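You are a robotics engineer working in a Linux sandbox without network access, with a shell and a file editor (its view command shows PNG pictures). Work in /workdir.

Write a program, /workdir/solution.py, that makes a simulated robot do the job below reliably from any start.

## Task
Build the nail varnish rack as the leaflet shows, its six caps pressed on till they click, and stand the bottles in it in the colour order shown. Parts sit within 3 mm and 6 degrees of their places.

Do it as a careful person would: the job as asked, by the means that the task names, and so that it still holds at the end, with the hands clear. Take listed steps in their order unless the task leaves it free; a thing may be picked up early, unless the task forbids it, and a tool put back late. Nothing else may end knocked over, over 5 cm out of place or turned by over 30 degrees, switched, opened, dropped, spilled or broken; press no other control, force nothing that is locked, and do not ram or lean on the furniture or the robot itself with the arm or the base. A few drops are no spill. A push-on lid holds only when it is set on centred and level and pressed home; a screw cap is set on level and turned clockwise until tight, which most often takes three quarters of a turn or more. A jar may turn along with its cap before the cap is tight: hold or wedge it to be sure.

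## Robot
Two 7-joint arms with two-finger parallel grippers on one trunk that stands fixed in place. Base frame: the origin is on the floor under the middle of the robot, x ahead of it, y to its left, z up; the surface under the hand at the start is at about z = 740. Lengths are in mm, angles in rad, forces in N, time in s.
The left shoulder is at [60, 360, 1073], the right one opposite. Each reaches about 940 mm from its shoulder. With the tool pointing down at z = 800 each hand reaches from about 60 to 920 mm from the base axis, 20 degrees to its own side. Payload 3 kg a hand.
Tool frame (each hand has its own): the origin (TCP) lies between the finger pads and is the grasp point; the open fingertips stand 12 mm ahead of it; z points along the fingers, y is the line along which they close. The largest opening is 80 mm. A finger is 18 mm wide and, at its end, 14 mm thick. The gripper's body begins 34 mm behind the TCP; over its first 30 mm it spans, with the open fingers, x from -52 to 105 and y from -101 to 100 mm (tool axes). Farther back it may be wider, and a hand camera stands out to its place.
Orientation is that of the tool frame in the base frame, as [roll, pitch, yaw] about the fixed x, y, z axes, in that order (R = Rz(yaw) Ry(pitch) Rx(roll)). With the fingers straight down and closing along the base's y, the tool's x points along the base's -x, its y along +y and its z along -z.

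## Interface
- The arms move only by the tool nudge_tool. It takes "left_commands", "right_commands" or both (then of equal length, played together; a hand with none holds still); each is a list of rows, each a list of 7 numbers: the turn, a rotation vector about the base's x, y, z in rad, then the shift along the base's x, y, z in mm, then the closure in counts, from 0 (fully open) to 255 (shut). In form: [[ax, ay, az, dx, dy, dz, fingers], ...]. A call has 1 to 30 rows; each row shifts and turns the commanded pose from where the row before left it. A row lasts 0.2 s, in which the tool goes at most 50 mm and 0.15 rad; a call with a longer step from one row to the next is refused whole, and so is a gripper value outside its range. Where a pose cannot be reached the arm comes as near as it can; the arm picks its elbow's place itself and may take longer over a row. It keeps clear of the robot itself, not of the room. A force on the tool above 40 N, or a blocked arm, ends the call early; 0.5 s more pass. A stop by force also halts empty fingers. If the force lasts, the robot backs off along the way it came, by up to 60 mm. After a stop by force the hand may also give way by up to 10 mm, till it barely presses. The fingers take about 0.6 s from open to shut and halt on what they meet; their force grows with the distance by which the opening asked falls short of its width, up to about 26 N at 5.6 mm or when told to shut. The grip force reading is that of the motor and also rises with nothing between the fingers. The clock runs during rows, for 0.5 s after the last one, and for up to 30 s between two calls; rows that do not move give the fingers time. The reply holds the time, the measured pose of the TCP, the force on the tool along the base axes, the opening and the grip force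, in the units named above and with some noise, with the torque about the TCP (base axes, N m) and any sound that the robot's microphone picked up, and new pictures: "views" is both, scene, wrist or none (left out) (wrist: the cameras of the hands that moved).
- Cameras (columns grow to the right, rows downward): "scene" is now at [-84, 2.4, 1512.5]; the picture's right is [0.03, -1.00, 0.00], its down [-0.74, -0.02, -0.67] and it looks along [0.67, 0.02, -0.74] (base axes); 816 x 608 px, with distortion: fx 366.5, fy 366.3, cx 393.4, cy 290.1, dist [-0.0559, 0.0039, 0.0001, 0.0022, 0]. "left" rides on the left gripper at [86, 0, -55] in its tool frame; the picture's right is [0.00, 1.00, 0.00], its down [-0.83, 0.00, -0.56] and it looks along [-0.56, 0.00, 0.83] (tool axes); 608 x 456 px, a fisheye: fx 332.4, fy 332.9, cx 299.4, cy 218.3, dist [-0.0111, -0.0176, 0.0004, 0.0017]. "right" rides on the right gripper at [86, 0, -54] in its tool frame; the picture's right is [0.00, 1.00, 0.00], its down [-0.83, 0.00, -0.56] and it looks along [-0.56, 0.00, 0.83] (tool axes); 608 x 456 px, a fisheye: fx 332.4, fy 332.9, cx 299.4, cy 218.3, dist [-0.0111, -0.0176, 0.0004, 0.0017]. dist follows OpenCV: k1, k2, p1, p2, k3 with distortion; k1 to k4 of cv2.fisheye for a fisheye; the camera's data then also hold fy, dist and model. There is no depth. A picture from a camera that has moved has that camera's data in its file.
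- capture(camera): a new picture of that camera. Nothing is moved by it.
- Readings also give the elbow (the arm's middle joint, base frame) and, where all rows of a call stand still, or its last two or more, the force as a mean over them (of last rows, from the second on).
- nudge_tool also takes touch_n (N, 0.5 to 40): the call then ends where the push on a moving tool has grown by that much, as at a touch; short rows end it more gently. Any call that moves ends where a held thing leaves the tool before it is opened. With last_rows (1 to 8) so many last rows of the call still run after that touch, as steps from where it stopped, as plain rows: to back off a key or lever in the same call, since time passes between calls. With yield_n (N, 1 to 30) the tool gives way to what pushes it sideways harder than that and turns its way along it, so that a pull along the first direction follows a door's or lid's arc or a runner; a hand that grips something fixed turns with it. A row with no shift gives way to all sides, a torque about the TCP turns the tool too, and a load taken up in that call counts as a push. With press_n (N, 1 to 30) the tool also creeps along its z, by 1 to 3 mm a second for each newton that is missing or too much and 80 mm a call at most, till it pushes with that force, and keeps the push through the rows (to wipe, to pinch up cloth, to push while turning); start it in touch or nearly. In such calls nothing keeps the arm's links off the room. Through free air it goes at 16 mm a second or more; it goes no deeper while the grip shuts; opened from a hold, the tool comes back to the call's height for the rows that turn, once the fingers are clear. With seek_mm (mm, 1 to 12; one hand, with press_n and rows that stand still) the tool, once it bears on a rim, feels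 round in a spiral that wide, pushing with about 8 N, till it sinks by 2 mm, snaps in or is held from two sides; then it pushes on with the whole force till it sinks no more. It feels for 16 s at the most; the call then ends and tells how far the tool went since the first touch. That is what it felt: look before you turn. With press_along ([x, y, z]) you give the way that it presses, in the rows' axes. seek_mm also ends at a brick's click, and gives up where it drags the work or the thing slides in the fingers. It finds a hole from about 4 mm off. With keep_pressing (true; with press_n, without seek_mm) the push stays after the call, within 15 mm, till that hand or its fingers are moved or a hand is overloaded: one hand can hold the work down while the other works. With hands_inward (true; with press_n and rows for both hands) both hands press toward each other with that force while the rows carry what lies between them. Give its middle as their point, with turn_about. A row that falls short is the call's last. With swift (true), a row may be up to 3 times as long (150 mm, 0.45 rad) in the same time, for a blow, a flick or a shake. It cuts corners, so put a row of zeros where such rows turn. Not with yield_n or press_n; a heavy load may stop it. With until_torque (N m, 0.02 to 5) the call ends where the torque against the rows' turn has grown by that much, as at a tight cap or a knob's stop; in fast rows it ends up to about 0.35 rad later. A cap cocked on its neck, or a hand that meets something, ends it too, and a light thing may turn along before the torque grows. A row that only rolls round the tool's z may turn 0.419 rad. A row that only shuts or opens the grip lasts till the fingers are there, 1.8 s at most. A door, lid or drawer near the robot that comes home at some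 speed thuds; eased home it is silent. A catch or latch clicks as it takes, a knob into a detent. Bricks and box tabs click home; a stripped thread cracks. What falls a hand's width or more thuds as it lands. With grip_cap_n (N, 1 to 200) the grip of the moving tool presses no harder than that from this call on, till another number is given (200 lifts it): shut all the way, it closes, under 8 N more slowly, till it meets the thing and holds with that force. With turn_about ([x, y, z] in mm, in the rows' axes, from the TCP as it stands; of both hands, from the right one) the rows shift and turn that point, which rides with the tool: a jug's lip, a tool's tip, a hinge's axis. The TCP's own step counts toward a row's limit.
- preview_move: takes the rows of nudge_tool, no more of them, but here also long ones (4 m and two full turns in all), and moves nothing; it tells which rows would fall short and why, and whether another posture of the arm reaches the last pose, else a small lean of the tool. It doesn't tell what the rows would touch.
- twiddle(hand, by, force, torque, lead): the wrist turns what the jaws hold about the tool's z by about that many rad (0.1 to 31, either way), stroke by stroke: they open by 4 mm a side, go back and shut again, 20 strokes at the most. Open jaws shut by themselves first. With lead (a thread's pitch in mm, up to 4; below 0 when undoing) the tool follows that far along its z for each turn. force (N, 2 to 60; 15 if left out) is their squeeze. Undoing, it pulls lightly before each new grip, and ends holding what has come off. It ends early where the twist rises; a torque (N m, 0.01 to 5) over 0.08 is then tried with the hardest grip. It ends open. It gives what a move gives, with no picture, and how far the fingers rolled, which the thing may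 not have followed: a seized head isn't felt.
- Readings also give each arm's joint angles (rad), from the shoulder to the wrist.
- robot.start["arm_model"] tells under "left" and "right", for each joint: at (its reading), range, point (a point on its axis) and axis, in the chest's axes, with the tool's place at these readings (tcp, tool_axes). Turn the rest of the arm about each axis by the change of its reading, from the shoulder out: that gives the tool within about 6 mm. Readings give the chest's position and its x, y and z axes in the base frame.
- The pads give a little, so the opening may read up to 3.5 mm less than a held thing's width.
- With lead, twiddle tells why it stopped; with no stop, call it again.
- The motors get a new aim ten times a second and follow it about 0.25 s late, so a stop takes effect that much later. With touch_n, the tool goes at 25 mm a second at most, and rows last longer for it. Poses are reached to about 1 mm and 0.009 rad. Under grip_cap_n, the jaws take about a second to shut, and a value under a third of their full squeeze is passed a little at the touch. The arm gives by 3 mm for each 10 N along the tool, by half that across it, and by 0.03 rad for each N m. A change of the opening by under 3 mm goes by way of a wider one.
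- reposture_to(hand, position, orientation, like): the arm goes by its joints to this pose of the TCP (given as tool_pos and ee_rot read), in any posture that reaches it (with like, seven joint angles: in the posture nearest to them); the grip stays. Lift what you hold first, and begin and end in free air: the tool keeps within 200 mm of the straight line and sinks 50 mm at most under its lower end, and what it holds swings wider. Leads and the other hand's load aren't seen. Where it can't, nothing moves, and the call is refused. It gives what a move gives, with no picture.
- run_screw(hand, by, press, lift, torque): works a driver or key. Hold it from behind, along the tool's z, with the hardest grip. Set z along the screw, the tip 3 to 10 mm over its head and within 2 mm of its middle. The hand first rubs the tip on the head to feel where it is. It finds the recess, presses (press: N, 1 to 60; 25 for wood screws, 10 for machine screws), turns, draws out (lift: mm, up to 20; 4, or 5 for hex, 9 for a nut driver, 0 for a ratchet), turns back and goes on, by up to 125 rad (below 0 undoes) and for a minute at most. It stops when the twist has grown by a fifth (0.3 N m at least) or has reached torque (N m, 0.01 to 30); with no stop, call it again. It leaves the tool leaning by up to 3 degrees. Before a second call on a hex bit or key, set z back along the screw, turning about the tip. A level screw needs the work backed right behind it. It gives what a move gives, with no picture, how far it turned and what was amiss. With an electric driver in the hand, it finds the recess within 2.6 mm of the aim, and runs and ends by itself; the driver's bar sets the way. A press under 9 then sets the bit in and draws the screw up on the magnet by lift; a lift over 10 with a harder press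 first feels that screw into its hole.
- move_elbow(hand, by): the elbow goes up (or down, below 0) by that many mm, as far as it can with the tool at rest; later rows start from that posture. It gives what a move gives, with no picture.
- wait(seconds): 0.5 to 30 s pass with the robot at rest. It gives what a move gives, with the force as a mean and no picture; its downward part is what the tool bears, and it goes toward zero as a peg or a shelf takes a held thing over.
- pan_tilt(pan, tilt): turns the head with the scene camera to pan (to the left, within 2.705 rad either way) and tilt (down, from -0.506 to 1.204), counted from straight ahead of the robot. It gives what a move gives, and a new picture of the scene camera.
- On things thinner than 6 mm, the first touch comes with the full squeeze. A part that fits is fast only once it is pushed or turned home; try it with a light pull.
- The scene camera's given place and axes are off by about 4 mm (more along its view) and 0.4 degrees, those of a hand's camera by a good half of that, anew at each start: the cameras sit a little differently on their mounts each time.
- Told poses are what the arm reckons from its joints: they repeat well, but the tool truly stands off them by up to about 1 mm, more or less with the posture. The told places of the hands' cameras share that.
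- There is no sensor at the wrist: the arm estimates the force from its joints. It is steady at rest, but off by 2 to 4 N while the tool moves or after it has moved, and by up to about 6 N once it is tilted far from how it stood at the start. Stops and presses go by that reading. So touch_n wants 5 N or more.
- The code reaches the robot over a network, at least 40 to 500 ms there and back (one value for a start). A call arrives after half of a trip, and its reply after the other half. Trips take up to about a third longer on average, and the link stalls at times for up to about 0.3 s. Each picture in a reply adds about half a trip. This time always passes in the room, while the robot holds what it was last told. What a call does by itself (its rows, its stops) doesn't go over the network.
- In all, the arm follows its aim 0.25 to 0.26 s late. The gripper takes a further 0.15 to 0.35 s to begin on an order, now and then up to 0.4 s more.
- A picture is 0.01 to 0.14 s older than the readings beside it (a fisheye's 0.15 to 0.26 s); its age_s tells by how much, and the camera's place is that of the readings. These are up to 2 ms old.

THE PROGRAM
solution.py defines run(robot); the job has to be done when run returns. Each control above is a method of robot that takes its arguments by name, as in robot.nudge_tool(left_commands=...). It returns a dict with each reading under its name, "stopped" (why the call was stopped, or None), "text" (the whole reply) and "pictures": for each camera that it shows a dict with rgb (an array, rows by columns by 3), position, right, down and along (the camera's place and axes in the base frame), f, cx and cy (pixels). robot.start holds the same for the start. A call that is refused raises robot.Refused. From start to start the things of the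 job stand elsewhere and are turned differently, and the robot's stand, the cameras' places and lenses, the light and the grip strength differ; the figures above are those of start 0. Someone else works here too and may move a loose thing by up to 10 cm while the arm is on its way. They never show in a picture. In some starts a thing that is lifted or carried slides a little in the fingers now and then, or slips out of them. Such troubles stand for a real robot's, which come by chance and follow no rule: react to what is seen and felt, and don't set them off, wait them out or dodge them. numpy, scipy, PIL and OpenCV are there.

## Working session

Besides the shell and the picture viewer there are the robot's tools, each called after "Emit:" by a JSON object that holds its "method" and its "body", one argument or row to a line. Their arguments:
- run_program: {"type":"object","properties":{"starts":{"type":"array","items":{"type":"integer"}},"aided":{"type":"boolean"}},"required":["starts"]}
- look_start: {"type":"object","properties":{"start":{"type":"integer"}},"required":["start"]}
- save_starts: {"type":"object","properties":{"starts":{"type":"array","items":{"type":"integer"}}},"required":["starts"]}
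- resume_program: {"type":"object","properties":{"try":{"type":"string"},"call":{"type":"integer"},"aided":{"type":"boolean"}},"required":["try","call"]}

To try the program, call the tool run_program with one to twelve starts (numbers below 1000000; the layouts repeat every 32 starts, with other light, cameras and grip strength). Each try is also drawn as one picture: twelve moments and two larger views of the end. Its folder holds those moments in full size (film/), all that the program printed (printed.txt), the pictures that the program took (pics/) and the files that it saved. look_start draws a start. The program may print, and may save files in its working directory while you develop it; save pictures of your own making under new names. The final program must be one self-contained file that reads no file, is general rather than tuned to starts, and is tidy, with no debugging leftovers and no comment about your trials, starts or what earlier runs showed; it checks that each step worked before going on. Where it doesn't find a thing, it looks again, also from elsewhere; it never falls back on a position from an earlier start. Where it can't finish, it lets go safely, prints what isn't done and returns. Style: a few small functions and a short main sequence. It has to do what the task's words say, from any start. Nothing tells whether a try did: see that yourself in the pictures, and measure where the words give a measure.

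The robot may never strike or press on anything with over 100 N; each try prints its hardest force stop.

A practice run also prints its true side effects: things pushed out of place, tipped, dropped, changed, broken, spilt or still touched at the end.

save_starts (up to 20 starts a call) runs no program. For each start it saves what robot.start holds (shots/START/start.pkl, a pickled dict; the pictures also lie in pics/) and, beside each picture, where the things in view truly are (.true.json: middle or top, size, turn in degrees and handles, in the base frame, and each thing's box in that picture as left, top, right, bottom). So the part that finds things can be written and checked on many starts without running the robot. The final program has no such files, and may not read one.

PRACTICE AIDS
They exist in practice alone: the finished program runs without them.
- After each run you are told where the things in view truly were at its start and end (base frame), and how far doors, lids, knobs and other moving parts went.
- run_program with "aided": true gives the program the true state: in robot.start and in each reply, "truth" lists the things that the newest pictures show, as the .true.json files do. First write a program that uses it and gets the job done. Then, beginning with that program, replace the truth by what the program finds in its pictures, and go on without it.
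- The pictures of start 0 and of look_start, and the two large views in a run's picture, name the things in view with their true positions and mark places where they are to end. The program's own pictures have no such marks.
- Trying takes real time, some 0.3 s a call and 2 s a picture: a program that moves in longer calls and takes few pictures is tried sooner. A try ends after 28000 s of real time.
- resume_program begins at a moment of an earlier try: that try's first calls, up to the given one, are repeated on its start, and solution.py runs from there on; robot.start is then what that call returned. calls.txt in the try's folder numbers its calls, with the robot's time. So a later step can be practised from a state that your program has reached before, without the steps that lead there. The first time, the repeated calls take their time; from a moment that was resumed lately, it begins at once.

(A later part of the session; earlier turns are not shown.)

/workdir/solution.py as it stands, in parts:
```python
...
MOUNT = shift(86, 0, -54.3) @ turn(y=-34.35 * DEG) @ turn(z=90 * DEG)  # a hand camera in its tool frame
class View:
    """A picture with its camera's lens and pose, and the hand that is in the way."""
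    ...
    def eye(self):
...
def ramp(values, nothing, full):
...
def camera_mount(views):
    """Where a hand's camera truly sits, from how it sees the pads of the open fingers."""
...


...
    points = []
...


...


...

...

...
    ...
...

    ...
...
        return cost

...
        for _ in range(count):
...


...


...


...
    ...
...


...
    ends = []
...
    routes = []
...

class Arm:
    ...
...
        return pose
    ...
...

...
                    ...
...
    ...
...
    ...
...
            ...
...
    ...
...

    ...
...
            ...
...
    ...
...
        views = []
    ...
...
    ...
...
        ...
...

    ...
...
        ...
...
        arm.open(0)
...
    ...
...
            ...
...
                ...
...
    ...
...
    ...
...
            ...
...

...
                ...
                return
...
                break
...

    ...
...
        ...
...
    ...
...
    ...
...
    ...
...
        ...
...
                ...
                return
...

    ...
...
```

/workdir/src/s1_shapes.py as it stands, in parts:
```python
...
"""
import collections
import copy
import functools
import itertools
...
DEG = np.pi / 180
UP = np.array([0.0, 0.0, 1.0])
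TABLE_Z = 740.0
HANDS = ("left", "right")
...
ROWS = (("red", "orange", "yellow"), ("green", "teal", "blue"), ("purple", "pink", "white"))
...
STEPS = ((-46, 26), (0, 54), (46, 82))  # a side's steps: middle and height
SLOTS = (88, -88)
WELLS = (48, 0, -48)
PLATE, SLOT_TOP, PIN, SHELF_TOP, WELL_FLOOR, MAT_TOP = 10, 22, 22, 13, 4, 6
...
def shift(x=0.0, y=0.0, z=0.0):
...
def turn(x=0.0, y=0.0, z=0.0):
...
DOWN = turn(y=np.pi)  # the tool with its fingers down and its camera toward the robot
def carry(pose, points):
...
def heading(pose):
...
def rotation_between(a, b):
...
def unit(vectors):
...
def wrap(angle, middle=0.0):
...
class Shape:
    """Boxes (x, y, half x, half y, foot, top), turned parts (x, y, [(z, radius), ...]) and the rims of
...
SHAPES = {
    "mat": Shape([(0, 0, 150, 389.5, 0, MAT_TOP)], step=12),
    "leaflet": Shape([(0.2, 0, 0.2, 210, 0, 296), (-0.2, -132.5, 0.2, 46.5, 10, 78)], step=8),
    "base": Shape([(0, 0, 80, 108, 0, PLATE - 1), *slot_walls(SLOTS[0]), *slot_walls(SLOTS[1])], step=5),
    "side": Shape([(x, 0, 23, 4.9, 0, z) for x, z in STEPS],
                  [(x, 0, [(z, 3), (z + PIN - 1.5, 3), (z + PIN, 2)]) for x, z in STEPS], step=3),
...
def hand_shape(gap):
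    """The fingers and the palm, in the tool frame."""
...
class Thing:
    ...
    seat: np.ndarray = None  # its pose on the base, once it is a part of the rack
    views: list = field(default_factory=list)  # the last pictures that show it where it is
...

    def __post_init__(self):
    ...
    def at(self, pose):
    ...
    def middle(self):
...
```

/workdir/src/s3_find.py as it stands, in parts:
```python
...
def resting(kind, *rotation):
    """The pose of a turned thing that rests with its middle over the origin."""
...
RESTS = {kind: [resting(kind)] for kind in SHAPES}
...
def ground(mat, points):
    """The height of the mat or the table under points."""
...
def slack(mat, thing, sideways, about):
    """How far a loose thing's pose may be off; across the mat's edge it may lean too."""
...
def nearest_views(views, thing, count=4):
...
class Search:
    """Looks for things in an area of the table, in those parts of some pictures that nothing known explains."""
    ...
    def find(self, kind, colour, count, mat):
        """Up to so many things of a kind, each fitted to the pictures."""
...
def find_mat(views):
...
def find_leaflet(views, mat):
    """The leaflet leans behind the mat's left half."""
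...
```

```bash
cd /workdir && cat > src/s4_plan.py <<'E'
# ---------------------------------------------------------------- planning

SHOULDERS = {"left": np.array([60.0, 360, 1073]), "right": np.array([60.0, -360, 1073])}
PLAY = 12  # by how much the jaws open wider than what they take
HANDLING = 3.0  # the cost of one pick and place


def posture(hand, poses):
    """For tool poses, with the elbow up: the middles of the balls that cover the wrist and forearm, the roll of
    the tool, and the strain on the arm, which is infinite where it can't reach."""
    shoulder, x, z = SHOULDERS[hand], poses[:, :3, 0], poses[:, :3, 2]
    flange = poses[:, :3, 3] - 207 * z
    forearm, square = unit((flange - shoulder) * (1, 1, 0)), 1
    for _ in range(3):
        axis = unit(np.cross(z, forearm))
        link = np.cross(axis, z)
        wrist = flange - 88 * link
        stretch, out = norm(wrist - shoulder, axis=1), unit((wrist - shoulder) * (1, 1, 0))
        slope = (np.arcsin((shoulder - wrist)[:, 2] / stretch)
                 + np.arccos(np.minimum((stretch ** 2 + 392.8 ** 2 - 326.6 ** 2) / (2 * stretch * 392.8), 1)))[:, None]
        forearm = out * np.cos(slope - 0.15) - UP * np.sin(slope - 0.15)
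        square = np.minimum(square, (axis * np.cross(out, UP)).sum(1))
    to_elbow = UP * np.sin(slope) - out * np.cos(slope)
    balls = [flange + 55 * z, flange, wrist - 70 * axis, wrist, wrist + 70 * axis, wrist + 100 * to_elbow, wrist + 200 * to_elbow]
    easy = -np.sign(shoulder[1]) * np.pi / 4
    roll = wrap(np.arctan2((x * axis).sum(1), -(x * link).sum(1)), easy)
    strain = 1.5 * ramp(stretch, 685, 714) + ramp(square, 0.7, 0.3) + 0.03 * roll ** 2 + ramp(abs(roll - easy), 2.3, 2.65)
    reached = (stretch < 714) & (stretch > 300) & (square > 0.3) & (abs(roll - easy) < 2.65)
    return np.stack(balls, 1), roll, np.where(reached, strain, np.inf)


@functools.cache
def hand_points(gap):
    """Points on the surface of the hand and its camera."""
    camera = Shape([(79, 0, 20, 23, -90, -44), (83, 0, 24, 23, -90, -56)], step=50)
    points = []
    for low, high in hand_shape(gap).boxes + camera.boxes:
        box = np.array(list(itertools.product(*(np.linspace(a, b, int((b - a) / 8) + 2) for a, b in zip(low, high)))))
        points.append(box[((box == low) & (1, 1, 0) | (box == high)).any(1)])
    return np.float32(np.vstack(points))


BALL = np.float32([turn(z=2.4 * i)[:3, :3] @ turn(y=1.5 * (i / 60) ** 0.5)[:3, 2] * -58 for i in range(60)])


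def world_hulls(things):
    return [carry(thing.pose, hull) for thing in things for hull in thing.shape.hulls]


def room_hulls(mat, leaflet, sides):
    """The mat, the walls, the shirts, the leaflet on its stand and the low rails that the sides stand in."""
    walls = Shape([(670, 0, 300, 1500, 0, 900), (0, -945, 900, 300, 0, 900), (0, 950, 500, 300, 0, 60)], step=500)
    rails = Shape([(0, 0, 48, 10, 0, 8)], step=50)
    board = [carry(leaflet.pose, np.array([[0, y, z] for y in (-212, 212) for z in (up, up + 4)])) for up in range(0, 300, 4)]
    return (world_hulls([mat, Thing("walls", pose=mat.pose, shape=walls), *(Thing("rails", pose=s.pose, shape=rails) for s in sides)])
            + [np.r_[strip, strip + (200, 0, 0)] for strip in board])


class Terrain:
    """Height maps of what the hand has to keep off, widened by a small, a middling and a large margin."""

    ORIGIN = np.array([0, -1000])

    def __init__(self, hulls):
        self.maps = np.zeros((3, 1200, 2000), np.int16)
        for hull in sorted(hulls, key=lambda hull: hull[:, 2].max()):
            outline = cv2.convexHull(np.int32((hull[:, :2] - self.ORIGIN).round())[:, ::-1].copy())
            top = round(hull[:, 2].max() - TABLE_Z)
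            for heights, margin in zip(self.maps, (2, 5, 10)):
                cv2.fillConvexPoly(heights, outline, top)
                cv2.polylines(heights, [outline], True, top, 2 * margin if top > MAT_TOP + 1 else 2)

    def headroom(self, points):
        """How high each set of points is above each map."""
        cells = np.clip(np.int32(points[..., :2] - self.ORIGIN + 0.5), 0, np.array(self.maps.shape[1:]) - 1)
        cells = cells[..., 0] * self.maps.shape[2] + cells[..., 1]
        return np.array([(points[..., 2] - heights.take(cells)).min(-1) for heights in self.maps]) - TABLE_Z

    def hand_room(self, hand, poses, gap, load=np.zeros((0, 3))):
        poses = np.float32(poses)
        points = np.float32(np.r_[hand_points(round(gap)), load]) @ poses[:, :3, :3].transpose(0, 2, 1) + poses[:, None, :3, 3]
        arm = (posture(hand, poses)[0][:, :, None] + BALL).reshape(len(poses), -1, 3)
        return np.minimum(self.headroom(points), self.headroom(arm)[2])

    def cost(self, hand, poses, gap):
        """How awkward tool poses are; infinite where the arm can't reach or would touch something."""
        cost = posture(hand, poses)[2] + (np.arccos(np.minimum(-poses[:, 2, 2], 1)) / 0.55) ** 2
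        reached = np.isfinite(cost)
        if reached.any():
            room = self.hand_room(hand, poses[reached], gap)
            cost[reached] += np.select(room < 0.7, (np.inf, 3, 0.8))
        return cost

    def free_spots(self, mat, radius, count):
        """Level places with room around them, best those that both hands reach with ease."""
        room = cv2.distanceTransform(np.uint8(self.maps[0] <= MAT_TOP + 1), cv2.DIST_L2, 3)
        spots = np.array(list(itertools.product(range(int(mat.pose[0, 3]) - 330, 720, 10), range(-400, 401, 10), [0])))
        around = spots[:, None] + (radius + 12) * np.array([[1, 1, 0], [1, -1, 0], [-1, 1, 0], [-1, -1, 0]])
        room = room[tuple((spots[:, :2] - self.ORIGIN).T)] - radius
        score = np.minimum(room, 100) - 0.2 * norm(spots - (480, 0, 0), axis=1)
        score[(room < 12) | (np.ptp(ground(mat, around), axis=1) > 0) & (radius < 100)] = -np.inf
        for _ in range(count):
            spot = spots[np.argmax(score)]
            if np.isfinite(score.max()):
                yield shift(*spot[:2], ground(mat, spot))
            score[norm(spots - spot, axis=1) < 130] = -np.inf


def grasps(points, width, tilts, aheads=(0,), spins=(0,), cost=0.0):
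    """Tool poses in a thing's frame, each with the width between the jaws and a cost; the first are the best."""
    return [(shift(*point) @ turn(z=spin * DEG) @ DOWN @ turn(y=tilt * DEG) @ shift(z=-ahead), width,
             cost + 0.03 * norm(np.subtract(point, points[0])) + 0.04 * (ahead - aheads[0]) ** 2)
            for point, spin, ahead in itertools.product(points, spins, aheads) for tilt in {*tilts, *np.negative(tilts)}]


GRASPS = {
    "base": grasps([(x, 88, 16) for x in (0, -40, 40)], 18, (0, 10, 20), (8, 11), (0, 180)),
    "side": grasps([(33, 0, 76)], 10, (0, 10, 20, 30), (4,), (0, 180)),
    "shelf": grasps([(0, y, 6.5) for y in (0, -24, 24, -48, 48)], 44, (0, 10, 20, 30), (7.5, 10, 12), (90,)),
    "cap": grasps([(0, 0, 7)], 16, (0, 10, 20, 30, 40, 50, 60, 75, 90, 105, 120, 135, 150, 165, 180), (7, 9.5, 12, 13)),
    "bottle": grasps([(0, 0, 57)], 18, (0, 10, 20, 30, 45, 55, 70, 90), (0, 8)) + grasps([(0, 0, 17)], 30, (75, 90, 105, 120, 130), (2, 7), cost=0.2),
}
SYMMETRY = {"base": 2, "side": 1, "shelf": 2, "cap": 24, "bottle": 24}


def levelled(thing):
    """The thing's pose; a round thing's is spun so that its y is level."""
    pose = thing.pose
    return pose @ turn(z=np.arctan2(pose[2, 1], pose[2, 0]) if abs(pose[2, 2]) < 0.99 else -heading(pose)) if thing.colour else pose


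def grasp_costs(terrain, kind, pose):
    """For each hand and grasp, the least cost of holding a thing in a pose, and the tool's pose for that."""
    holds, widths, extras = (np.array(part) for part in zip(*GRASPS[kind]))
    tools = np.array([pose @ turn(z=2 * np.pi * i / SYMMETRY[kind]) @ holds for i in range(SYMMETRY[kind])])
    costs = np.full((len(HANDS), *tools.shape[:2]), np.inf)
    for cost, hand in zip(costs, HANDS):
        for width in set(widths):
            usable = (tools[..., 2, 2] < -0.6) & (abs(tools[..., 2, 1]) < 0.22) & (widths == width)
            cost[usable] = terrain.cost(hand, tools[usable], width + PLAY) + 20 * tools[usable][:, 2, 1] ** 2
    return costs.min(1) + extras / 2, tools[costs.argmin(1), np.arange(len(holds))]


@dataclass
class Transfer:
    hand: str
    width: float
    grasp: np.ndarray  # the tool in the thing's frame
    target: np.ndarray  # the thing's pose afterwards
    final: bool
    cost: float


def plan(terrain, thing, goals, relays=()):
    """The first pick and place of the easiest way to one of the goals, with changes of grip at relays."""
    costs, tools = (np.array(part) for part in zip(*(grasp_costs(terrain, thing.kind, pose) for pose in (levelled(thing), *goals, *relays))))
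    for tool in thing.failed:
        costs += 3 * np.exp(-(norm((tools - tool)[..., :3, :] / (0.5, 0.5, 0.5, 30), axis=(-2, -1)) ** 2))
    pairs = costs[:, None] + costs + HANDLING
    steps, remaining = pairs.min((2, 3)), np.r_[np.inf, np.zeros(len(goals)), np.full(len(relays), np.inf)]
    for _ in range(4):
        remaining[1:] = np.minimum(remaining, (steps + remaining).min(1))[1:]
    stop = np.argmin(steps[0] + remaining)
    if np.isinf(steps[0, stop] + remaining[stop]):
        return None
    hand, index = np.unravel_index(np.argmin(pairs[0, stop]), costs.shape[1:])
    grasp = inv(thing.pose) @ tools[0, hand, index]
    return Transfer(HANDS[hand], GRASPS[thing.kind][index][1], grasp, tools[stop, hand, index] @ inv(grasp),
                    stop <= len(goals), steps[0, stop] + remaining[stop])


def relay_poses(kind, spots, upright=False):
    """Poses in which a thing can be put down. A cap that is let go leaning a little falls into place."""
    rests = RESTS[kind][:1 if upright or kind == "side" else 2]
    rests = rests + [resting(kind, 0, tilt * DEG) for tilt in (18, 105) if kind == "cap" and not upright]
    turns = [1 if SYMMETRY[kind] > 2 and rest[2, 2] > 0.99 else 8 for rest in rests]
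    return [spot @ turn(z=2 * np.pi * i / count) @ rest for spot in spots for rest, count in zip(rests, turns) for i in range(count)]


def sweep(hand, start, goal, step):
    """Tool poses on the straight way from start to goal, rolling the way that the wrist can."""
    ends = []
    for pose, roll in zip((start, goal), posture(hand, np.array([start, goal]))[1]):
        lean = unit(np.cross(pose[:3, 2], UP)) * np.arccos(min(-pose[2, 2], 1))
        x, y, _ = pose[:3, 3] - SHOULDERS[hand]
        ends.append(np.r_[pose[:3, 3], lean, wrap(heading(turn(*-lean) @ pose @ DOWN), np.arctan2(y, x) + roll)])
    way = ends[1] - ends[0]
    count = int(max(norm(way[:3]) / step, (norm(way[3:6]) + abs(way[6])) / 0.14)) + 1
    return [shift(*at[:3]) @ turn(*at[3:6]) @ turn(z=at[6]) @ DOWN for at in np.linspace(*ends, count + 1)[1:]]


def raised(pose, z):
    return shift(z=max(0, z - pose[2, 3])) @ pose


def route(terrain, hand, start, goal, gap, load):
    """The corners of the lowest clear way from start to goal: up, across and down."""
    routes = []
    for detour in (0, 80, 160):
        corners = [shift(*detour * unit((np.array([450, 0, 0]) - pose[:3, 3]) * (1, 1, 0))) @ pose for pose in (start, goal) if detour]
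        corners = [start, *corners, goal]
        poses = np.array([start] + [pose for a, b in zip(corners, corners[1:]) for pose in sweep(hand, a, b, 12)])
        z = (poses[:, 2, 3] - terrain.hand_room(hand, poses, gap, load)[2]).max() + 15
        routes.append((max(z, min(start[2, 3], goal[2, 3])) + detour, [raised(pose, min(z, 1100)) for pose in corners] + [goal]))
    return min(routes, key=lambda pair: pair[0])[1]
E
cat > src/s5_act.py <<'E'
# ---------------------------------------------------------------- moving

class Trouble(Exception):
    """A step didn't work."""


class Arm:
    def __init__(self, robot, hand):
        self.robot, self.hand, self.reply = robot, hand, robot.start
        self.mount, self.closure = None, 0
        self.held, self.hold, self.width = None, None, 0  # a thing, its pose in the tool frame and its width

    @property
    def pose(self):
        pose = shift(*self.reply[f"{self.hand}_tool_pos"])
        pose[:3, :3] = Rotation.from_euler("xyz", self.reply[f"{self.hand}_ee_rot"]).as_matrix()
        return pose

    @property
    def gap(self):
        return self.reply[f"{self.hand}_finger_gap"]

    def send(self, steps, **options):
        """Plays steps (turn and shift); tells whether they all ran."""
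        rows = [[*map(float, step), self.closure] for step in steps]
        for first in range(0, len(rows), 30):
            self.reply = self.robot.nudge_tool(**{f"{self.hand}_commands": rows[first:first + 30]}, **options)
            if self.held:
                self.held.pose = self.pose @ self.hold
                if self.gap < 0.6 * self.width:
                    thing, self.held = self.held, None
                    raise Trouble(f"the {thing} slipped out of the fingers")
            if self.reply["stopped"]:
                return False
        return True

    def move(self, *corners, step=45, **options):
        """Goes through poses, slowly on the way down. The arm sets its aim in whole millimetres."""
        steps, here = [], self.pose
        for corner in corners:
            way = (corner - here)[:3, 3]
            for pose in sweep(self.hand, here, shift(*way.round() - way) @ corner, min(step, 25) if -way[2] > norm(way[:2]) else step):
                steps.append(np.r_[rotation_between(here, pose), (pose - here)[:3, 3]])
                here = pose
            steps += [np.zeros(6)] * int(norm(way) > 5)
        return self.send(steps, **options)

    def go(self, *corners, step=45):
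        for _ in range(2):
            if not self.move(*corners, step=step):
                raise Trouble(f"the {self.hand} arm was stopped: {self.reply['stopped']}")
            corners = corners[-1:]
            if norm((corners[0] - self.pose)[:3, 3]) < 1.5:
                return

    def feel(self, pose, force=7):
        """Creeps toward a pose till something is touched; tells how far short it stopped."""
        self.move(pose, step=3, touch_n=force)
        return norm((pose - self.pose)[:3, 3])

    def open(self, gap):
        self.held, self.closure = None, round(255 * max(0, 1 - gap / 80))
        if abs(self.gap - gap) > 1.5:
            self.send([np.zeros(6)])

    def rise(self, height, step=25):
        self.move(shift(z=height) @ self.pose, step=step)

    def look(self):
        picture = self.robot.capture(camera=self.hand)["pictures"][self.hand]
        hand = Thing("hand", pose=self.pose, shape=hand_shape(round(self.gap)))
        return View(picture, self.pose @ (MOUNT if self.mount is None else self.mount), hand)


# ---------------------------------------------------------------- the job

def leaflet_steps():
    """Each part's kind, colour and pose on the base, in the leaflet's order."""
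    return ([("side", "", shift(0, y, PLATE)) for y in SLOTS]
            + [("shelf", "", shift(x, 0, PLATE + z)) for x, z in STEPS]
            + [("cap", "gold", shift(x, y, PLATE + z + SHELF_TOP)) for x, z in STEPS for y in SLOTS]
            + [("bottle", colour, shift(x, y, PLATE + z + WELL_FLOOR)) for (x, z), row in zip(STEPS, ROWS) for y, colour in zip(WELLS, row)])


DEPTHS = {"side": SLOT_TOP - PLATE, "shelf": PIN, "cap": PIN - SHELF_TOP, "bottle": SHELF_TOP - WELL_FLOOR}  # of the joints
LOOKOUTS = ((-250, 380, 15), (-250, 130, 15), (28, 130, 0), (28, 380, 0))  # from the mat's middle: ahead, aside, tilt


class Bench:
    """The two arms and what is known about the table."""

    def __init__(self, robot):
        self.robot, self.arms = robot, {hand: Arm(robot, hand) for hand in HANDS}
        self.mat = self.leaflet = self.base = None
        self.room, self.things = [], []

    @property
    def rack(self):
        return [thing for thing in self.things if thing.seat is not None]

    @property
    def loose(self):
        return [thing for thing in self.things if thing.seat is None]

    def terrain(self, without=(), extra=()):
        return Terrain(self.room + world_hulls([thing for thing in self.things if thing not in without] + list(extra)))

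    def finished_rack(self):
        return [Thing(kind, colour, self.base.pose @ seat) for kind, colour, seat in leaflet_steps()]

    # ---- getting about

    def travel(self, arm, goal):
        for other in self.arms.values():
            if other is not arm:
                self.park(other)
        self.fly(arm, goal)

    def fly(self, arm, goal):
        load = carry(arm.hold, np.r_[arm.held.shape.corners, arm.held.shape.edges[:, :3]]) if arm.held else np.zeros((0, 3))
        arm.go(*route(self.terrain([arm.held]), arm.hand, arm.pose, goal, arm.gap, load), step=35 if arm.held else 48)

    def park(self, arm):
        rest = shift(380, SHOULDERS[arm.hand][1], 1080) @ DOWN
        if norm((rest - arm.pose)[:3, 3]) > 20:
            self.fly(arm, rest)
            if abs(arm.reply[f"{arm.hand}_joint angles"][2]) > 0.5:
                arm.reply = self.robot.reposture_to(hand=arm.hand, position=rest[:3, 3].tolist(), orientation=[np.pi, 0, np.pi],
                                                    like=[0, -0.7, 0, 2.7, 0, 1.15, 0])

    # ---- looking

    def tour(self):
        """Pictures of the whole table from both hands."""
        views = []
        for arm, side in zip(self.arms.values(), (1, -1)):
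            for x, y, tilt in LOOKOUTS:
                self.travel(arm, shift(*carry(self.mat.pose, np.array([x, side * y, 250]))) @ turn(y=tilt * DEG) @ DOWN)
                arm.open(80)
                views.append(arm.look())
            if arm.mount is None:
                arm.mount = camera_mount(views[-len(LOOKOUTS):])
                for view in views[-len(LOOKOUTS):]:
                    view.pose = view.hand.pose @ arm.mount
        return views

    def survey(self):
        """Looks the table over, keeps what is still where it was and searches for the rest."""
        if not self.mat:
            for arm in self.arms.values():
                self.park(arm)
            self.mat = find_mat([View(self.robot.capture(camera="scene")["pictures"]["scene"])])
        views = self.tour()
        if not self.leaflet:
            self.mat = find_mat(views) or self.mat
            self.leaflet = find_leaflet([views[2], views[3], views[6]], self.mat)
        if self.base and not self.confirm(self.rack, views):
            self.things = self.loose
        self.things = self.rack + [thing for thing in self.loose if self.confirm([thing], views)]
        search = Search(views, [self.leaflet, *self.things], self.mat.pose[:2, 3] - (400, 640), self.mat.pose[:2, 3] + (350, 600))
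        wanted = collections.Counter([("base", "")] + [step[:2] for step in leaflet_steps()])
        wanted -= collections.Counter((thing.kind, thing.colour) for thing in self.things)
        for kind, colour in sorted(wanted, key=lambda key: -SHAPES[key[0]].radius):
            self.things += search.find(kind, colour, wanted[kind, colour], self.mat)
        self.room = self.room or room_hulls(self.mat, self.leaflet, [thing for thing in self.things if thing.kind == "side"])
        if not self.rack:
            self.base = next(thing for thing in self.things if thing.kind == "base")
            self.base.seat, self.base.pose = np.eye(4), self.base.pose @ turn(z=np.pi * (self.base.pose[0, 0] < 0))

    def confirm(self, things, views):
        views = nearest_views(views, things[0])
        things[0].views = views
        return refit(things, views, self.things, slack(self.mat, things[0], 2, 2)) > 0.4

    def examine(self, arm, thing):
        """Finds a thing's exact pose from close by."""
        thing.views = [arm.look(), *thing.views[:2]]
        refit([thing], thing.views, self.things, slack(self.mat, thing, 2, 3))
        if refit([thing], thing.views[:1], self.things, (2, 2, 0.1, 0.05, 0.05, 2)) < 0.4:
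            raise Trouble(f"the {thing} isn't where it was")

    # ---- handling

    def pick(self, arm, thing, transfer):
        """Takes hold of a thing; tells whether the grasp was still free after a closer look."""
        terrain, tool = self.terrain([thing]), thing.pose @ transfer.grasp
        height = max(55, 15 - self.terrain().hand_room(arm.hand, tool[None], 80)[2, 0])
        self.travel(arm, shift(z=height) @ tool)
        arm.open(80)
        self.examine(arm, thing)
        tool = thing.pose @ transfer.grasp
        if terrain.hand_room(arm.hand, tool[None], transfer.width + PLAY)[0, 0] < -1:
            return False
        thing.failed.append(tool)
        arm.open(transfer.width + PLAY)
        arm.go(shift(z=height) @ tool)
        if arm.feel(tool) > 3:
            raise Trouble(f"the fingers met something on the way to the {thing}")
        arm.open(0)
        if not -3.5 < arm.gap - transfer.width < 2.5:
            raise Trouble(f"the fingers missed the {thing}")
        thing.failed.pop()
        miss = inv(arm.pose) @ tool
        arm.hold = shift(miss[0, 3], 0, miss[2, 3]) @ turn(y=miss[0, 2]) @ inv(transfer.grasp)
        arm.held, arm.width, thing.views = thing, transfer.width, []
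        return True

    def aim(self, arm, target, height, on_rack):
        """Brings the held thing over its target, going by pictures of both; gives the target as it was seen."""
        thing, seat = arm.held, inv(self.base.pose) @ target
        self.travel(arm, shift(z=height) @ target @ inv(arm.hold))
        for _ in range(4):
            views = [arm.look()]
            if refit([thing], views, self.things, (2, 0.2, 2, 0.3, 4, 0.3), frame=arm.pose) < 0.3:
                raise Trouble(f"the {thing} has shifted in the fingers")
            arm.hold = inv(arm.pose) @ thing.pose
            if on_rack:
                if refit(self.rack, views, self.things, (2, 2, 0.3, 0.02, 0.02, 1), frame=shift(*target[:3, 3])) < 0.35:
                    raise Trouble("the rack isn't where it was")
                target = self.base.pose @ seat
            error = shift(z=height) @ target @ inv(thing.pose)
            far = norm(carry(error, thing.middle) - thing.middle) > 4 or norm(rotation_between(np.eye(4), error)) > 4 * DEG
            arm.go(error @ arm.pose)
            if not far:
                break
        return target

    def lower(self, arm, target, deeper=1.5):
        """Lowers the held thing straight onto its target; tells how far above it the thing stopped."""
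        way = (target - arm.held.pose)[:3, 3]
        if abs(way[:2]).max() > 0.55:
            arm.move(shift(*way[:2]) @ arm.pose)
        arm.feel(shift(z=way[2] - deeper) @ arm.pose, 6)
        return arm.held.pose[2, 3] - target[2, 3]

    def insert(self, arm, target):
        thing, seat = arm.held, inv(self.base.pose) @ target
        for attempt in range(3):
            target = self.aim(arm, self.base.pose @ seat, DEPTHS[thing.kind] + 15, True)
            if self.lower(arm, target) > 4 and attempt:
                arm.send([np.zeros(6)] * 2, press_n=8, seek_mm=3, press_along=[0, 0, -1])
            if thing.pose[2, 3] - target[2, 3] < 4:
                return self.click(arm) if thing.kind == "cap" else None
            arm.rise(15, 8)
        raise Trouble(f"the {thing} won't go in")

    def click(self, arm):
        for _ in range(10):
            if "snap" in arm.reply["text"]:
                return
            if arm.reply[f"{arm.hand}_contact_force"][2] > 24:
                break
            arm.send([(0, 0, 0, 0, 0, -2)])
        raise Trouble("the cap didn't click")

    def let_go(self, arm):
        arm.open(arm.gap + PLAY)
        arm.rise(60, 15)

    def transfer(self, thing, transfer, seat=None):
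        """One pick and place, into a seat on the rack or onto the table."""
        arm = self.arms[transfer.hand]
        if not self.pick(arm, thing, transfer):
            return
        arm.rise(15, 8)
        if seat is None:
            self.lower(arm, self.aim(arm, transfer.target, 20, False), 0.5)
        else:
            self.insert(arm, transfer.target)
        self.let_go(arm)
        if seat is None:
            thing.pose = settled(self.mat, thing)
            return self.examine(arm, thing)
        target = self.base.pose @ seat
        target = target @ turn(z=round(heading(inv(target) @ thing.pose) / (2 * np.pi) * SYMMETRY[thing.kind]) * 2 * np.pi / SYMMETRY[thing.kind])
        thing.pose, views = target, [arm.look()]
        refit([thing, *self.rack], views, self.things, (1.5, 1.5, 0.3, 0.02, 0.02, 1))
        target = thing.pose
        share = refit([thing], views, self.things, (1, 1, 1, 1, 1, 1))
        if share < 0.3 or norm((thing.pose - target)[:3, 3]) > 3 or norm(rotation_between(thing.pose, target)) > 6 * DEG:
            raise Trouble(f"the {thing} doesn't sit right")
        thing.seat, thing.pose = inv(self.base.pose) @ target, target

    # ---- deciding

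    def spots(self, thing, keep_free=()):
        radius = {"shelf": 100, "side": 70, "bottle": 40, "cap": 15}[thing.kind]
        return list(self.terrain([thing], [*self.finished_rack(), *keep_free]).free_spots(self.mat, radius, 3))

    def way(self, thing, goals):
        terrain = self.terrain([thing])
        direct = plan(terrain, thing, goals)
        if direct and direct.cost < HANDLING + 3:
            return direct
        return plan(terrain, thing, goals, relay_poses(thing.kind, self.spots(thing), thing.pose[2, 2] > 0.8))

    def set_aside(self, thing, keep_free=()):
        """Takes a thing one step toward standing on a free spot; tells whether there was a way."""
        transfer = self.way(thing, relay_poses(thing.kind, self.spots(thing, keep_free), True))
        if transfer:
            self.transfer(thing, transfer)
        return bool(transfer)

    def free_hemmed_in(self):
        """Moves out what the hands wouldn't get at beside the finished rack."""
        terrain = Terrain(self.room + world_hulls([self.base, *self.finished_rack()]))
        for thing in self.loose:
            if thing.kind != "side" and grasp_costs(terrain, thing.kind, levelled(thing))[0].min() > 1.5 + grasp_costs(Terrain(self.room), thing.kind, levelled(thing))[0].min():
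                self.set_aside(thing)

    def advance(self, kind, colour, seat):
        """Does the next pick and place that filling a seat needs."""
        goal = self.base.pose @ seat
        parts = [thing for thing in self.loose if (thing.kind, thing.colour) == (kind, colour)]
        if not parts:
            raise Trouble(f"no {Thing(kind, colour)} is in sight")
        ways = [(transfer, thing) for thing in parts if (transfer := plan(self.terrain([thing]), thing, [goal])) and transfer.cost < HANDLING + 3]
        ways = ways or [(transfer, thing) for thing in parts if (transfer := self.way(thing, [goal]))]
        if ways:
            transfer, thing = min(ways, key=lambda way: way[0].cost)
            return self.transfer(thing, transfer, seat if transfer.final else None)
        crowded = [parts[0].middle, goal[:3, 3]]
        for other in sorted(self.loose, key=lambda other: norm(crowded - other.middle, axis=1).min())[:5]:
            if other is not parts[0] and self.set_aside(other):
                return
        raise Trouble(f"there is no way to the {parts[0]}")

    def filled(self, seat):
        return any(norm((thing.seat - seat)[:3, 3]) < 1 for thing in self.rack)

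    def recover(self):
        """Puts down what is held, gets the hands clear and looks the table over."""
        for arm in self.arms.values():
            if arm.held:
                arm.rise(15, 8)
                spot = self.spots(arm.held)[0]
                lowest = carry(arm.held.pose, arm.held.shape.corners)[:, 2].min()
                down = shift(*(spot[:2, 3] - arm.held.middle[:2]), spot[2, 3] - lowest) @ arm.pose
                self.travel(arm, shift(z=40) @ down)
                arm.feel(shift(z=-15) @ down, 6)
            if arm.pose[2, 3] < 960:
                self.let_go(arm)
        self.survey()


def run(robot):
    bench = Bench(robot)
    bench.survey()
    troubles = 0
    for index, (kind, colour, seat) in enumerate(leaflet_steps()):
        for _ in range(12):
            if bench.filled(seat):
                break
            try:
                if index < 3:
                    bench.free_hemmed_in()
                bench.advance(kind, colour, seat)
            except Trouble as trouble:
                print("TROUBLE", trouble)
                troubles += 1
                if troubles > 3:
                    return
                bench.recover()
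    for arm in bench.arms.values():
        bench.park(arm)
E
cat >> src/s3_find.py <<'E'


def settled(mat, thing):
    """The pose of a thing once it has fallen into the nearest way of resting."""
    rest = max(RESTS[thing.kind], key=lambda rest: rest[2, :3] @ thing.pose[2, :3])
    up = thing.pose[:3, :3] @ rest[2, :3]
    level = turn(*unit(np.cross(up, UP)) * np.arccos(min(up[2], 1))) @ thing.pose @ inv(rest)
    return shift(*thing.middle[:2], ground(mat, thing.middle)) @ turn(z=heading(level)) @ rest
E
python3 - <<'E'
s=open('src/s1_shapes.py').read()
s=s.replace("import copy\n","import collections\nimport copy\n").replace('''that show it where it is
''','''that show it where it is
    failed: list = field(default_factory=list)  # tool poses that didn't get hold of it
''')
open('src/s1_shapes.py','w').write(s)
E
cat > dev/wrap.py <<'E'


# ================= dev harness
import pickle as _pk, sys as _sys, time as _time, traceback as _tb
np.set_printoptions(precision=1, suppress=True, linewidth=200)
_LOG = []; _REC = []; _run = run; _BENCH = []
def _vec(T): return np.r_[T[:3, 3], Rotation.from_matrix(T[:3, :3]).as_rotvec() / DEG]
def _f(a): return "[" + " ".join("%.1f" % x for x in a) + "]"
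def _log(*a): _LOG.append("%d " % len(_REC) + " ".join(map(str, a)))
_print = print
def print(*a): _log("PRINT", *a); _print("call", len(_REC), *a)
_refit = refit
def refit(things, views, others, spread, **o):
    before = things[0].pose; m0 = things[0].middle; share = _refit(things, views, others, spread, **o)
    who = _sys._getframe(1).f_code.co_name
    if who not in ("find", "find_leaflet", "confirm", "cap_pose"):
        R = o["frame"][:3, :3] if "frame" in o else np.eye(3)
        _log("  fit", who, things[0], len(things), "share %.2f" % share, _f((things[0].middle - m0) @ R), _f(rotation_between(before, things[0].pose) @ R / DEG), "at", _f(things[0].pose[:3, 3]))
    return share
def _trace(cls, name, before=None, after=None):
    old = getattr(cls, name)
    def new(self, *a, **k):
        if before: _log(name, before(self, *a, **k))
        r = old(self, *a, **k)
        if after: _log("  " + name, after(self, r, *a, **k))
        return r
    setattr(cls, name, new)
def _tool(T): return "%s tilt %.0f yaw %.0f" % (_f(T[:3, 3]), np.arcsin(-T[2, 0]) / DEG, heading(T @ DOWN) / DEG)
_trace(Bench, "transfer", lambda s, t, tr, seat=None: "%s %s %s cost %.1f w%d %s -> %s" % (t, tr.hand, "SEAT" if seat is not None else "relay", tr.cost, tr.width, _tool(t.pose @ tr.grasp), _tool(tr.target @ tr.grasp)))
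_trace(Bench, "lower", None, lambda s, r, arm, target, *a: "short %.1f off %s F %s gap %.1f" % (r, _f((arm.held.pose - target)[:2, 3]), _f(arm.reply[arm.hand + "_contact_force"]), arm.gap))
_trace(Bench, "survey", lambda s, *a: _BENCH.append(s) or "", lambda s, r, *a: "%d: " % len(s.things) + "; ".join("%s %s%s %s" % (t, t.middle.round().astype(int), " T%.0f" % (np.arccos(min(1, t.pose[2, 2])) / DEG) if t.pose[2, 2] < .999 else "", "%.2f" % t.note[1] if hasattr(t, "note") else "") for t in s.loose + [s.base]))
class _Robot:
    def __init__(self, robot): self.r = robot; self.start = robot.start; self.Refused = robot.Refused
    def __getattr__(self, name):
        def call(**k):
            r = getattr(self.r, name)(**k)
            _REC.append((name, k, {**r, "pictures": {c: {**p, "rgb": None} for c, p in (r.get("pictures") or {}).items()}}))
            odd = [l[:110] for l in r["text"].split("\n") if not l.startswith(("left_", "right_", "chest", "head", "time", "left joints", "right joints")) and l.strip()]
            if odd and name != "capture": _log("    >", name, odd)
            return r
        return call
def run(robot):
    t0 = _time.time()
    try: _run(_Robot(robot))
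    except Exception: print(_tb.format_exc()[-900:])
    if not getattr(robot, "replay", 0):
        _pk.dump(({**robot.start, "pictures": {}}, _REC), open("rec.pkl", "wb")); open("log.txt", "w").write("\n".join(_LOG) + "\n")
    _print("seated", len(_BENCH[0].rack) - 1, "calls", len(_REC), "real %.0f" % (_time.time() - t0), "cpu %.0f" % _time.process_time())
E
cat > build.sh <<'E'
#!/bin/bash
# ./build.sh -> dev build (with logging); ./build.sh final -> clean build
cd /workdir
python3 - "$1" <<'P'
import glob,sys
s="\n\n\n".join(open(f).read().strip("\n") for f in sorted(glob.glob('src/s*.py')))+"\n"
if sys.argv[1]=='final': s="".join(l for l in s.splitlines(True) if '# DEV' not in l)
else: s='import os; os.environ["OPENBLAS_NUM_THREADS"]="1"\n'+s+open('dev/wrap.py').read()
open('solution.py','w').write(s); compile(s,'solution.py','exec'); print(s.count("\n"),'lines')
P
E
chmod +x build.sh; ./build.sh
cat > dev/fake.py <<'E'
# dry run of planning with a perfect kinematic robot and known things
exec(open('solution.py').read()); import pickle,sys,time
class Fake:
    replay=1
    class Refused(Exception): pass
    def __init__(s): s.T={'left':shift(602,285,1072)@DOWN,'right':shift(642,-189,1018)@DOWN}; s.g={h:80 for h in HANDS}; s.t=0; s.start=s.reply()
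    def reply(s):
        r={'stopped':None,'text':'time snap'}
        for h in HANDS: r.update({h+'_tool_pos':s.T[h][:3,3].copy(),h+'_ee_rot':Rotation.from_matrix(s.T[h][:3,:3]).as_euler('xyz'),h+'_finger_gap':s.g[h],h+'_joint angles':[0]*7,h+'_contact_force':[0,0,0]})
        return r
    def nudge_tool(s,left_commands=None,right_commands=None,**k):
        h='left' if left_commands else 'right'; s.t+=.8
        for r in left_commands or right_commands:
            assert norm(r[:3])<=.15 and norm(r[3:6])<=50,r
            s.T[h][:3,:3]=turn(*r[:3])[:3,:3]@s.T[h][:3,:3]; s.T[h][:3,3]+=r[3:6]; s.g[h]=80*(1-r[6]/255) if r[6]<255 else W[0]; s.t+=.2
        return s.reply()
W=[0]; _p=Bench.pick
def pick(s,a,t,tr): W[0]=tr.width; return _p(s,a,t,tr)
Bench.pick=pick; Arm.look=lambda s:None; refit=lambda *a,**k:.9
def survey(s):
    _BENCH.append(s); th=[Thing(k,c,p) for k,c,p in pickle.load(open(sys.argv[1],'rb'))]
    s.mat,s.leaflet,s.base=th[:3]; s.things=th[2:]; s.base.seat=np.eye(4); s.base.pose=s.base.pose@turn(z=np.pi*(s.base.pose[0,0]<0))
    s.room=room_hulls(s.mat,s.leaflet,[t for t in th if t.kind=='side'])
Bench.survey=survey
R=Fake(); run(R); _print("\n".join(l for l in _LOG if ' lower' not in l),R.t)
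E
python3 dev/fake.py runs/008_start55/things.pkl
```

```text
1192 lines
seated 20 calls 299 real 31 cpu 32
0 transfer red bottle right relay cost 18.0 w30 [864.3 -181.2 760.6] tilt 15 yaw 4 -> [429.0 14.0 761.6] tilt 15 yaw 45
12 transfer pink bottle right relay cost 14.0 w30 [869.0 -243.5 756.3] tilt -15 yaw 179 -> [350.1 -214.9 756.8] tilt -15 yaw 45
25 transfer gold cap right relay cost 5.8 w16 [835.3 -36.5 757.5] tilt 20 yaw 30 -> [452.9 316.4 758.3] tilt 20 yaw 60
37 transfer side right SEAT cost 3.8 w10 [719.1 -275.1 825.9] tilt -0 yaw -0 -> [721.2 12.0 833.0] tilt -0 yaw -0
49 transfer side right SEAT cost 3.0 w10 [719.6 -229.4 825.4] tilt 0 yaw -0 -> [720.4 -164.0 832.9] tilt -0 yaw -0
61 transfer shelf left SEAT cost 3.0 w44 [463.3 175.4 755.3] tilt 2 yaw 8 -> [641.6 -75.6 793.3] tilt -0 yaw -90
73 transfer shelf left SEAT cost 3.1 w44 [618.4 185.5 759.3] tilt 0 yaw -85 -> [687.7 -75.9 821.1] tilt -0 yaw -90
85 transfer shelf left SEAT cost 4.1 w44 [719.3 186.0 761.4] tilt 10 yaw -90 -> [733.9 -74.4 851.2] tilt 10 yaw -90
97 transfer gold cap left SEAT cost 3.0 w16 [546.5 75.3 759.5] tilt 0 yaw -30 -> [642.1 12.4 806.3] tilt -0 yaw -0
109 transfer gold cap right SEAT cost 3.5 w16 [454.2 318.1 756.4] tilt 10 yaw 60 -> [639.6 -163.6 808.6] tilt 10 yaw -0
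122 transfer gold cap left SEAT cost 3.0 w16 [737.2 348.5 753.8] tilt 0 yaw -0 -> [688.2 12.1 834.1] tilt -0 yaw -0
135 transfer gold cap left SEAT cost 4.9 w16 [775.4 225.2 763.6] tilt 20 yaw -60 -> [683.3 -163.9 838.3] tilt 20 yaw -0
147 transfer gold cap left SEAT cost 3.0 w16 [779.1 257.7 760.0] tilt 0 yaw -15 -> [734.3 11.9 862.0] tilt -0 yaw -30
159 transfer gold cap left SEAT cost 9.2 w16 [835.4 230.2 758.3] tilt 30 yaw 0 -> [727.9 -160.8 866.1] tilt 30 yaw -30
171 transfer red bottle left SEAT cost 10.7 w18 [462.7 47.7 760.5] tilt -45 yaw 45 -> [644.9 -22.8 846.0] tilt 45 yaw -120
184 transfer orange bottle right SEAT cost 3.0 w18 [632.6 -464.3 803.0] tilt -0 yaw -15 -> [641.8 -75.7 840.3] tilt -0 yaw 45
197 transfer yellow bottle right SEAT cost 3.0 w18 [662.2 -533.7 796.7] tilt 0 yaw -15 -> [641.6 -123.7 840.2] tilt -0 yaw 45
209 transfer green bottle left relay cost 13.0 w30 [463.2 -117.3 755.8] tilt 0 yaw 175 -> [440.3 74.7 756.8] tilt 0 yaw -45
222 transfer green bottle left SEAT cost 9.6 w18 [472.2 42.8 760.5] tilt -45 yaw -45 -> [683.3 -25.1 873.8] tilt 45 yaw -30
234 transfer teal bottle right SEAT cost 3.0 w18 [795.7 -353.1 803.4] tilt 0 yaw -0 -> [687.9 -75.9 868.1] tilt -0 yaw 45
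247 transfer blue bottle right SEAT cost 3.0 w18 [463.7 -286.1 797.0] tilt -0 yaw 15 -> [687.7 -123.9 868.1] tilt -0 yaw 45
259 transfer purple bottle right SEAT cost 3.0 w18 [401.4 -81.5 796.7] tilt -0 yaw 45 -> [734.3 -28.1 895.9] tilt -0 yaw 30
271 transfer pink bottle left SEAT cost 10.6 w18 [317.4 -247.6 760.5] tilt -45 yaw -135 -> [729.2 -79.0 901.6] tilt 45 yaw 30
285 transfer white bottle right SEAT cost 3.0 w18 [544.5 -249.4 802.8] tilt -0 yaw 15 -> [733.8 -124.1 895.9] tilt -0 yaw 45 656.8000000000071
```

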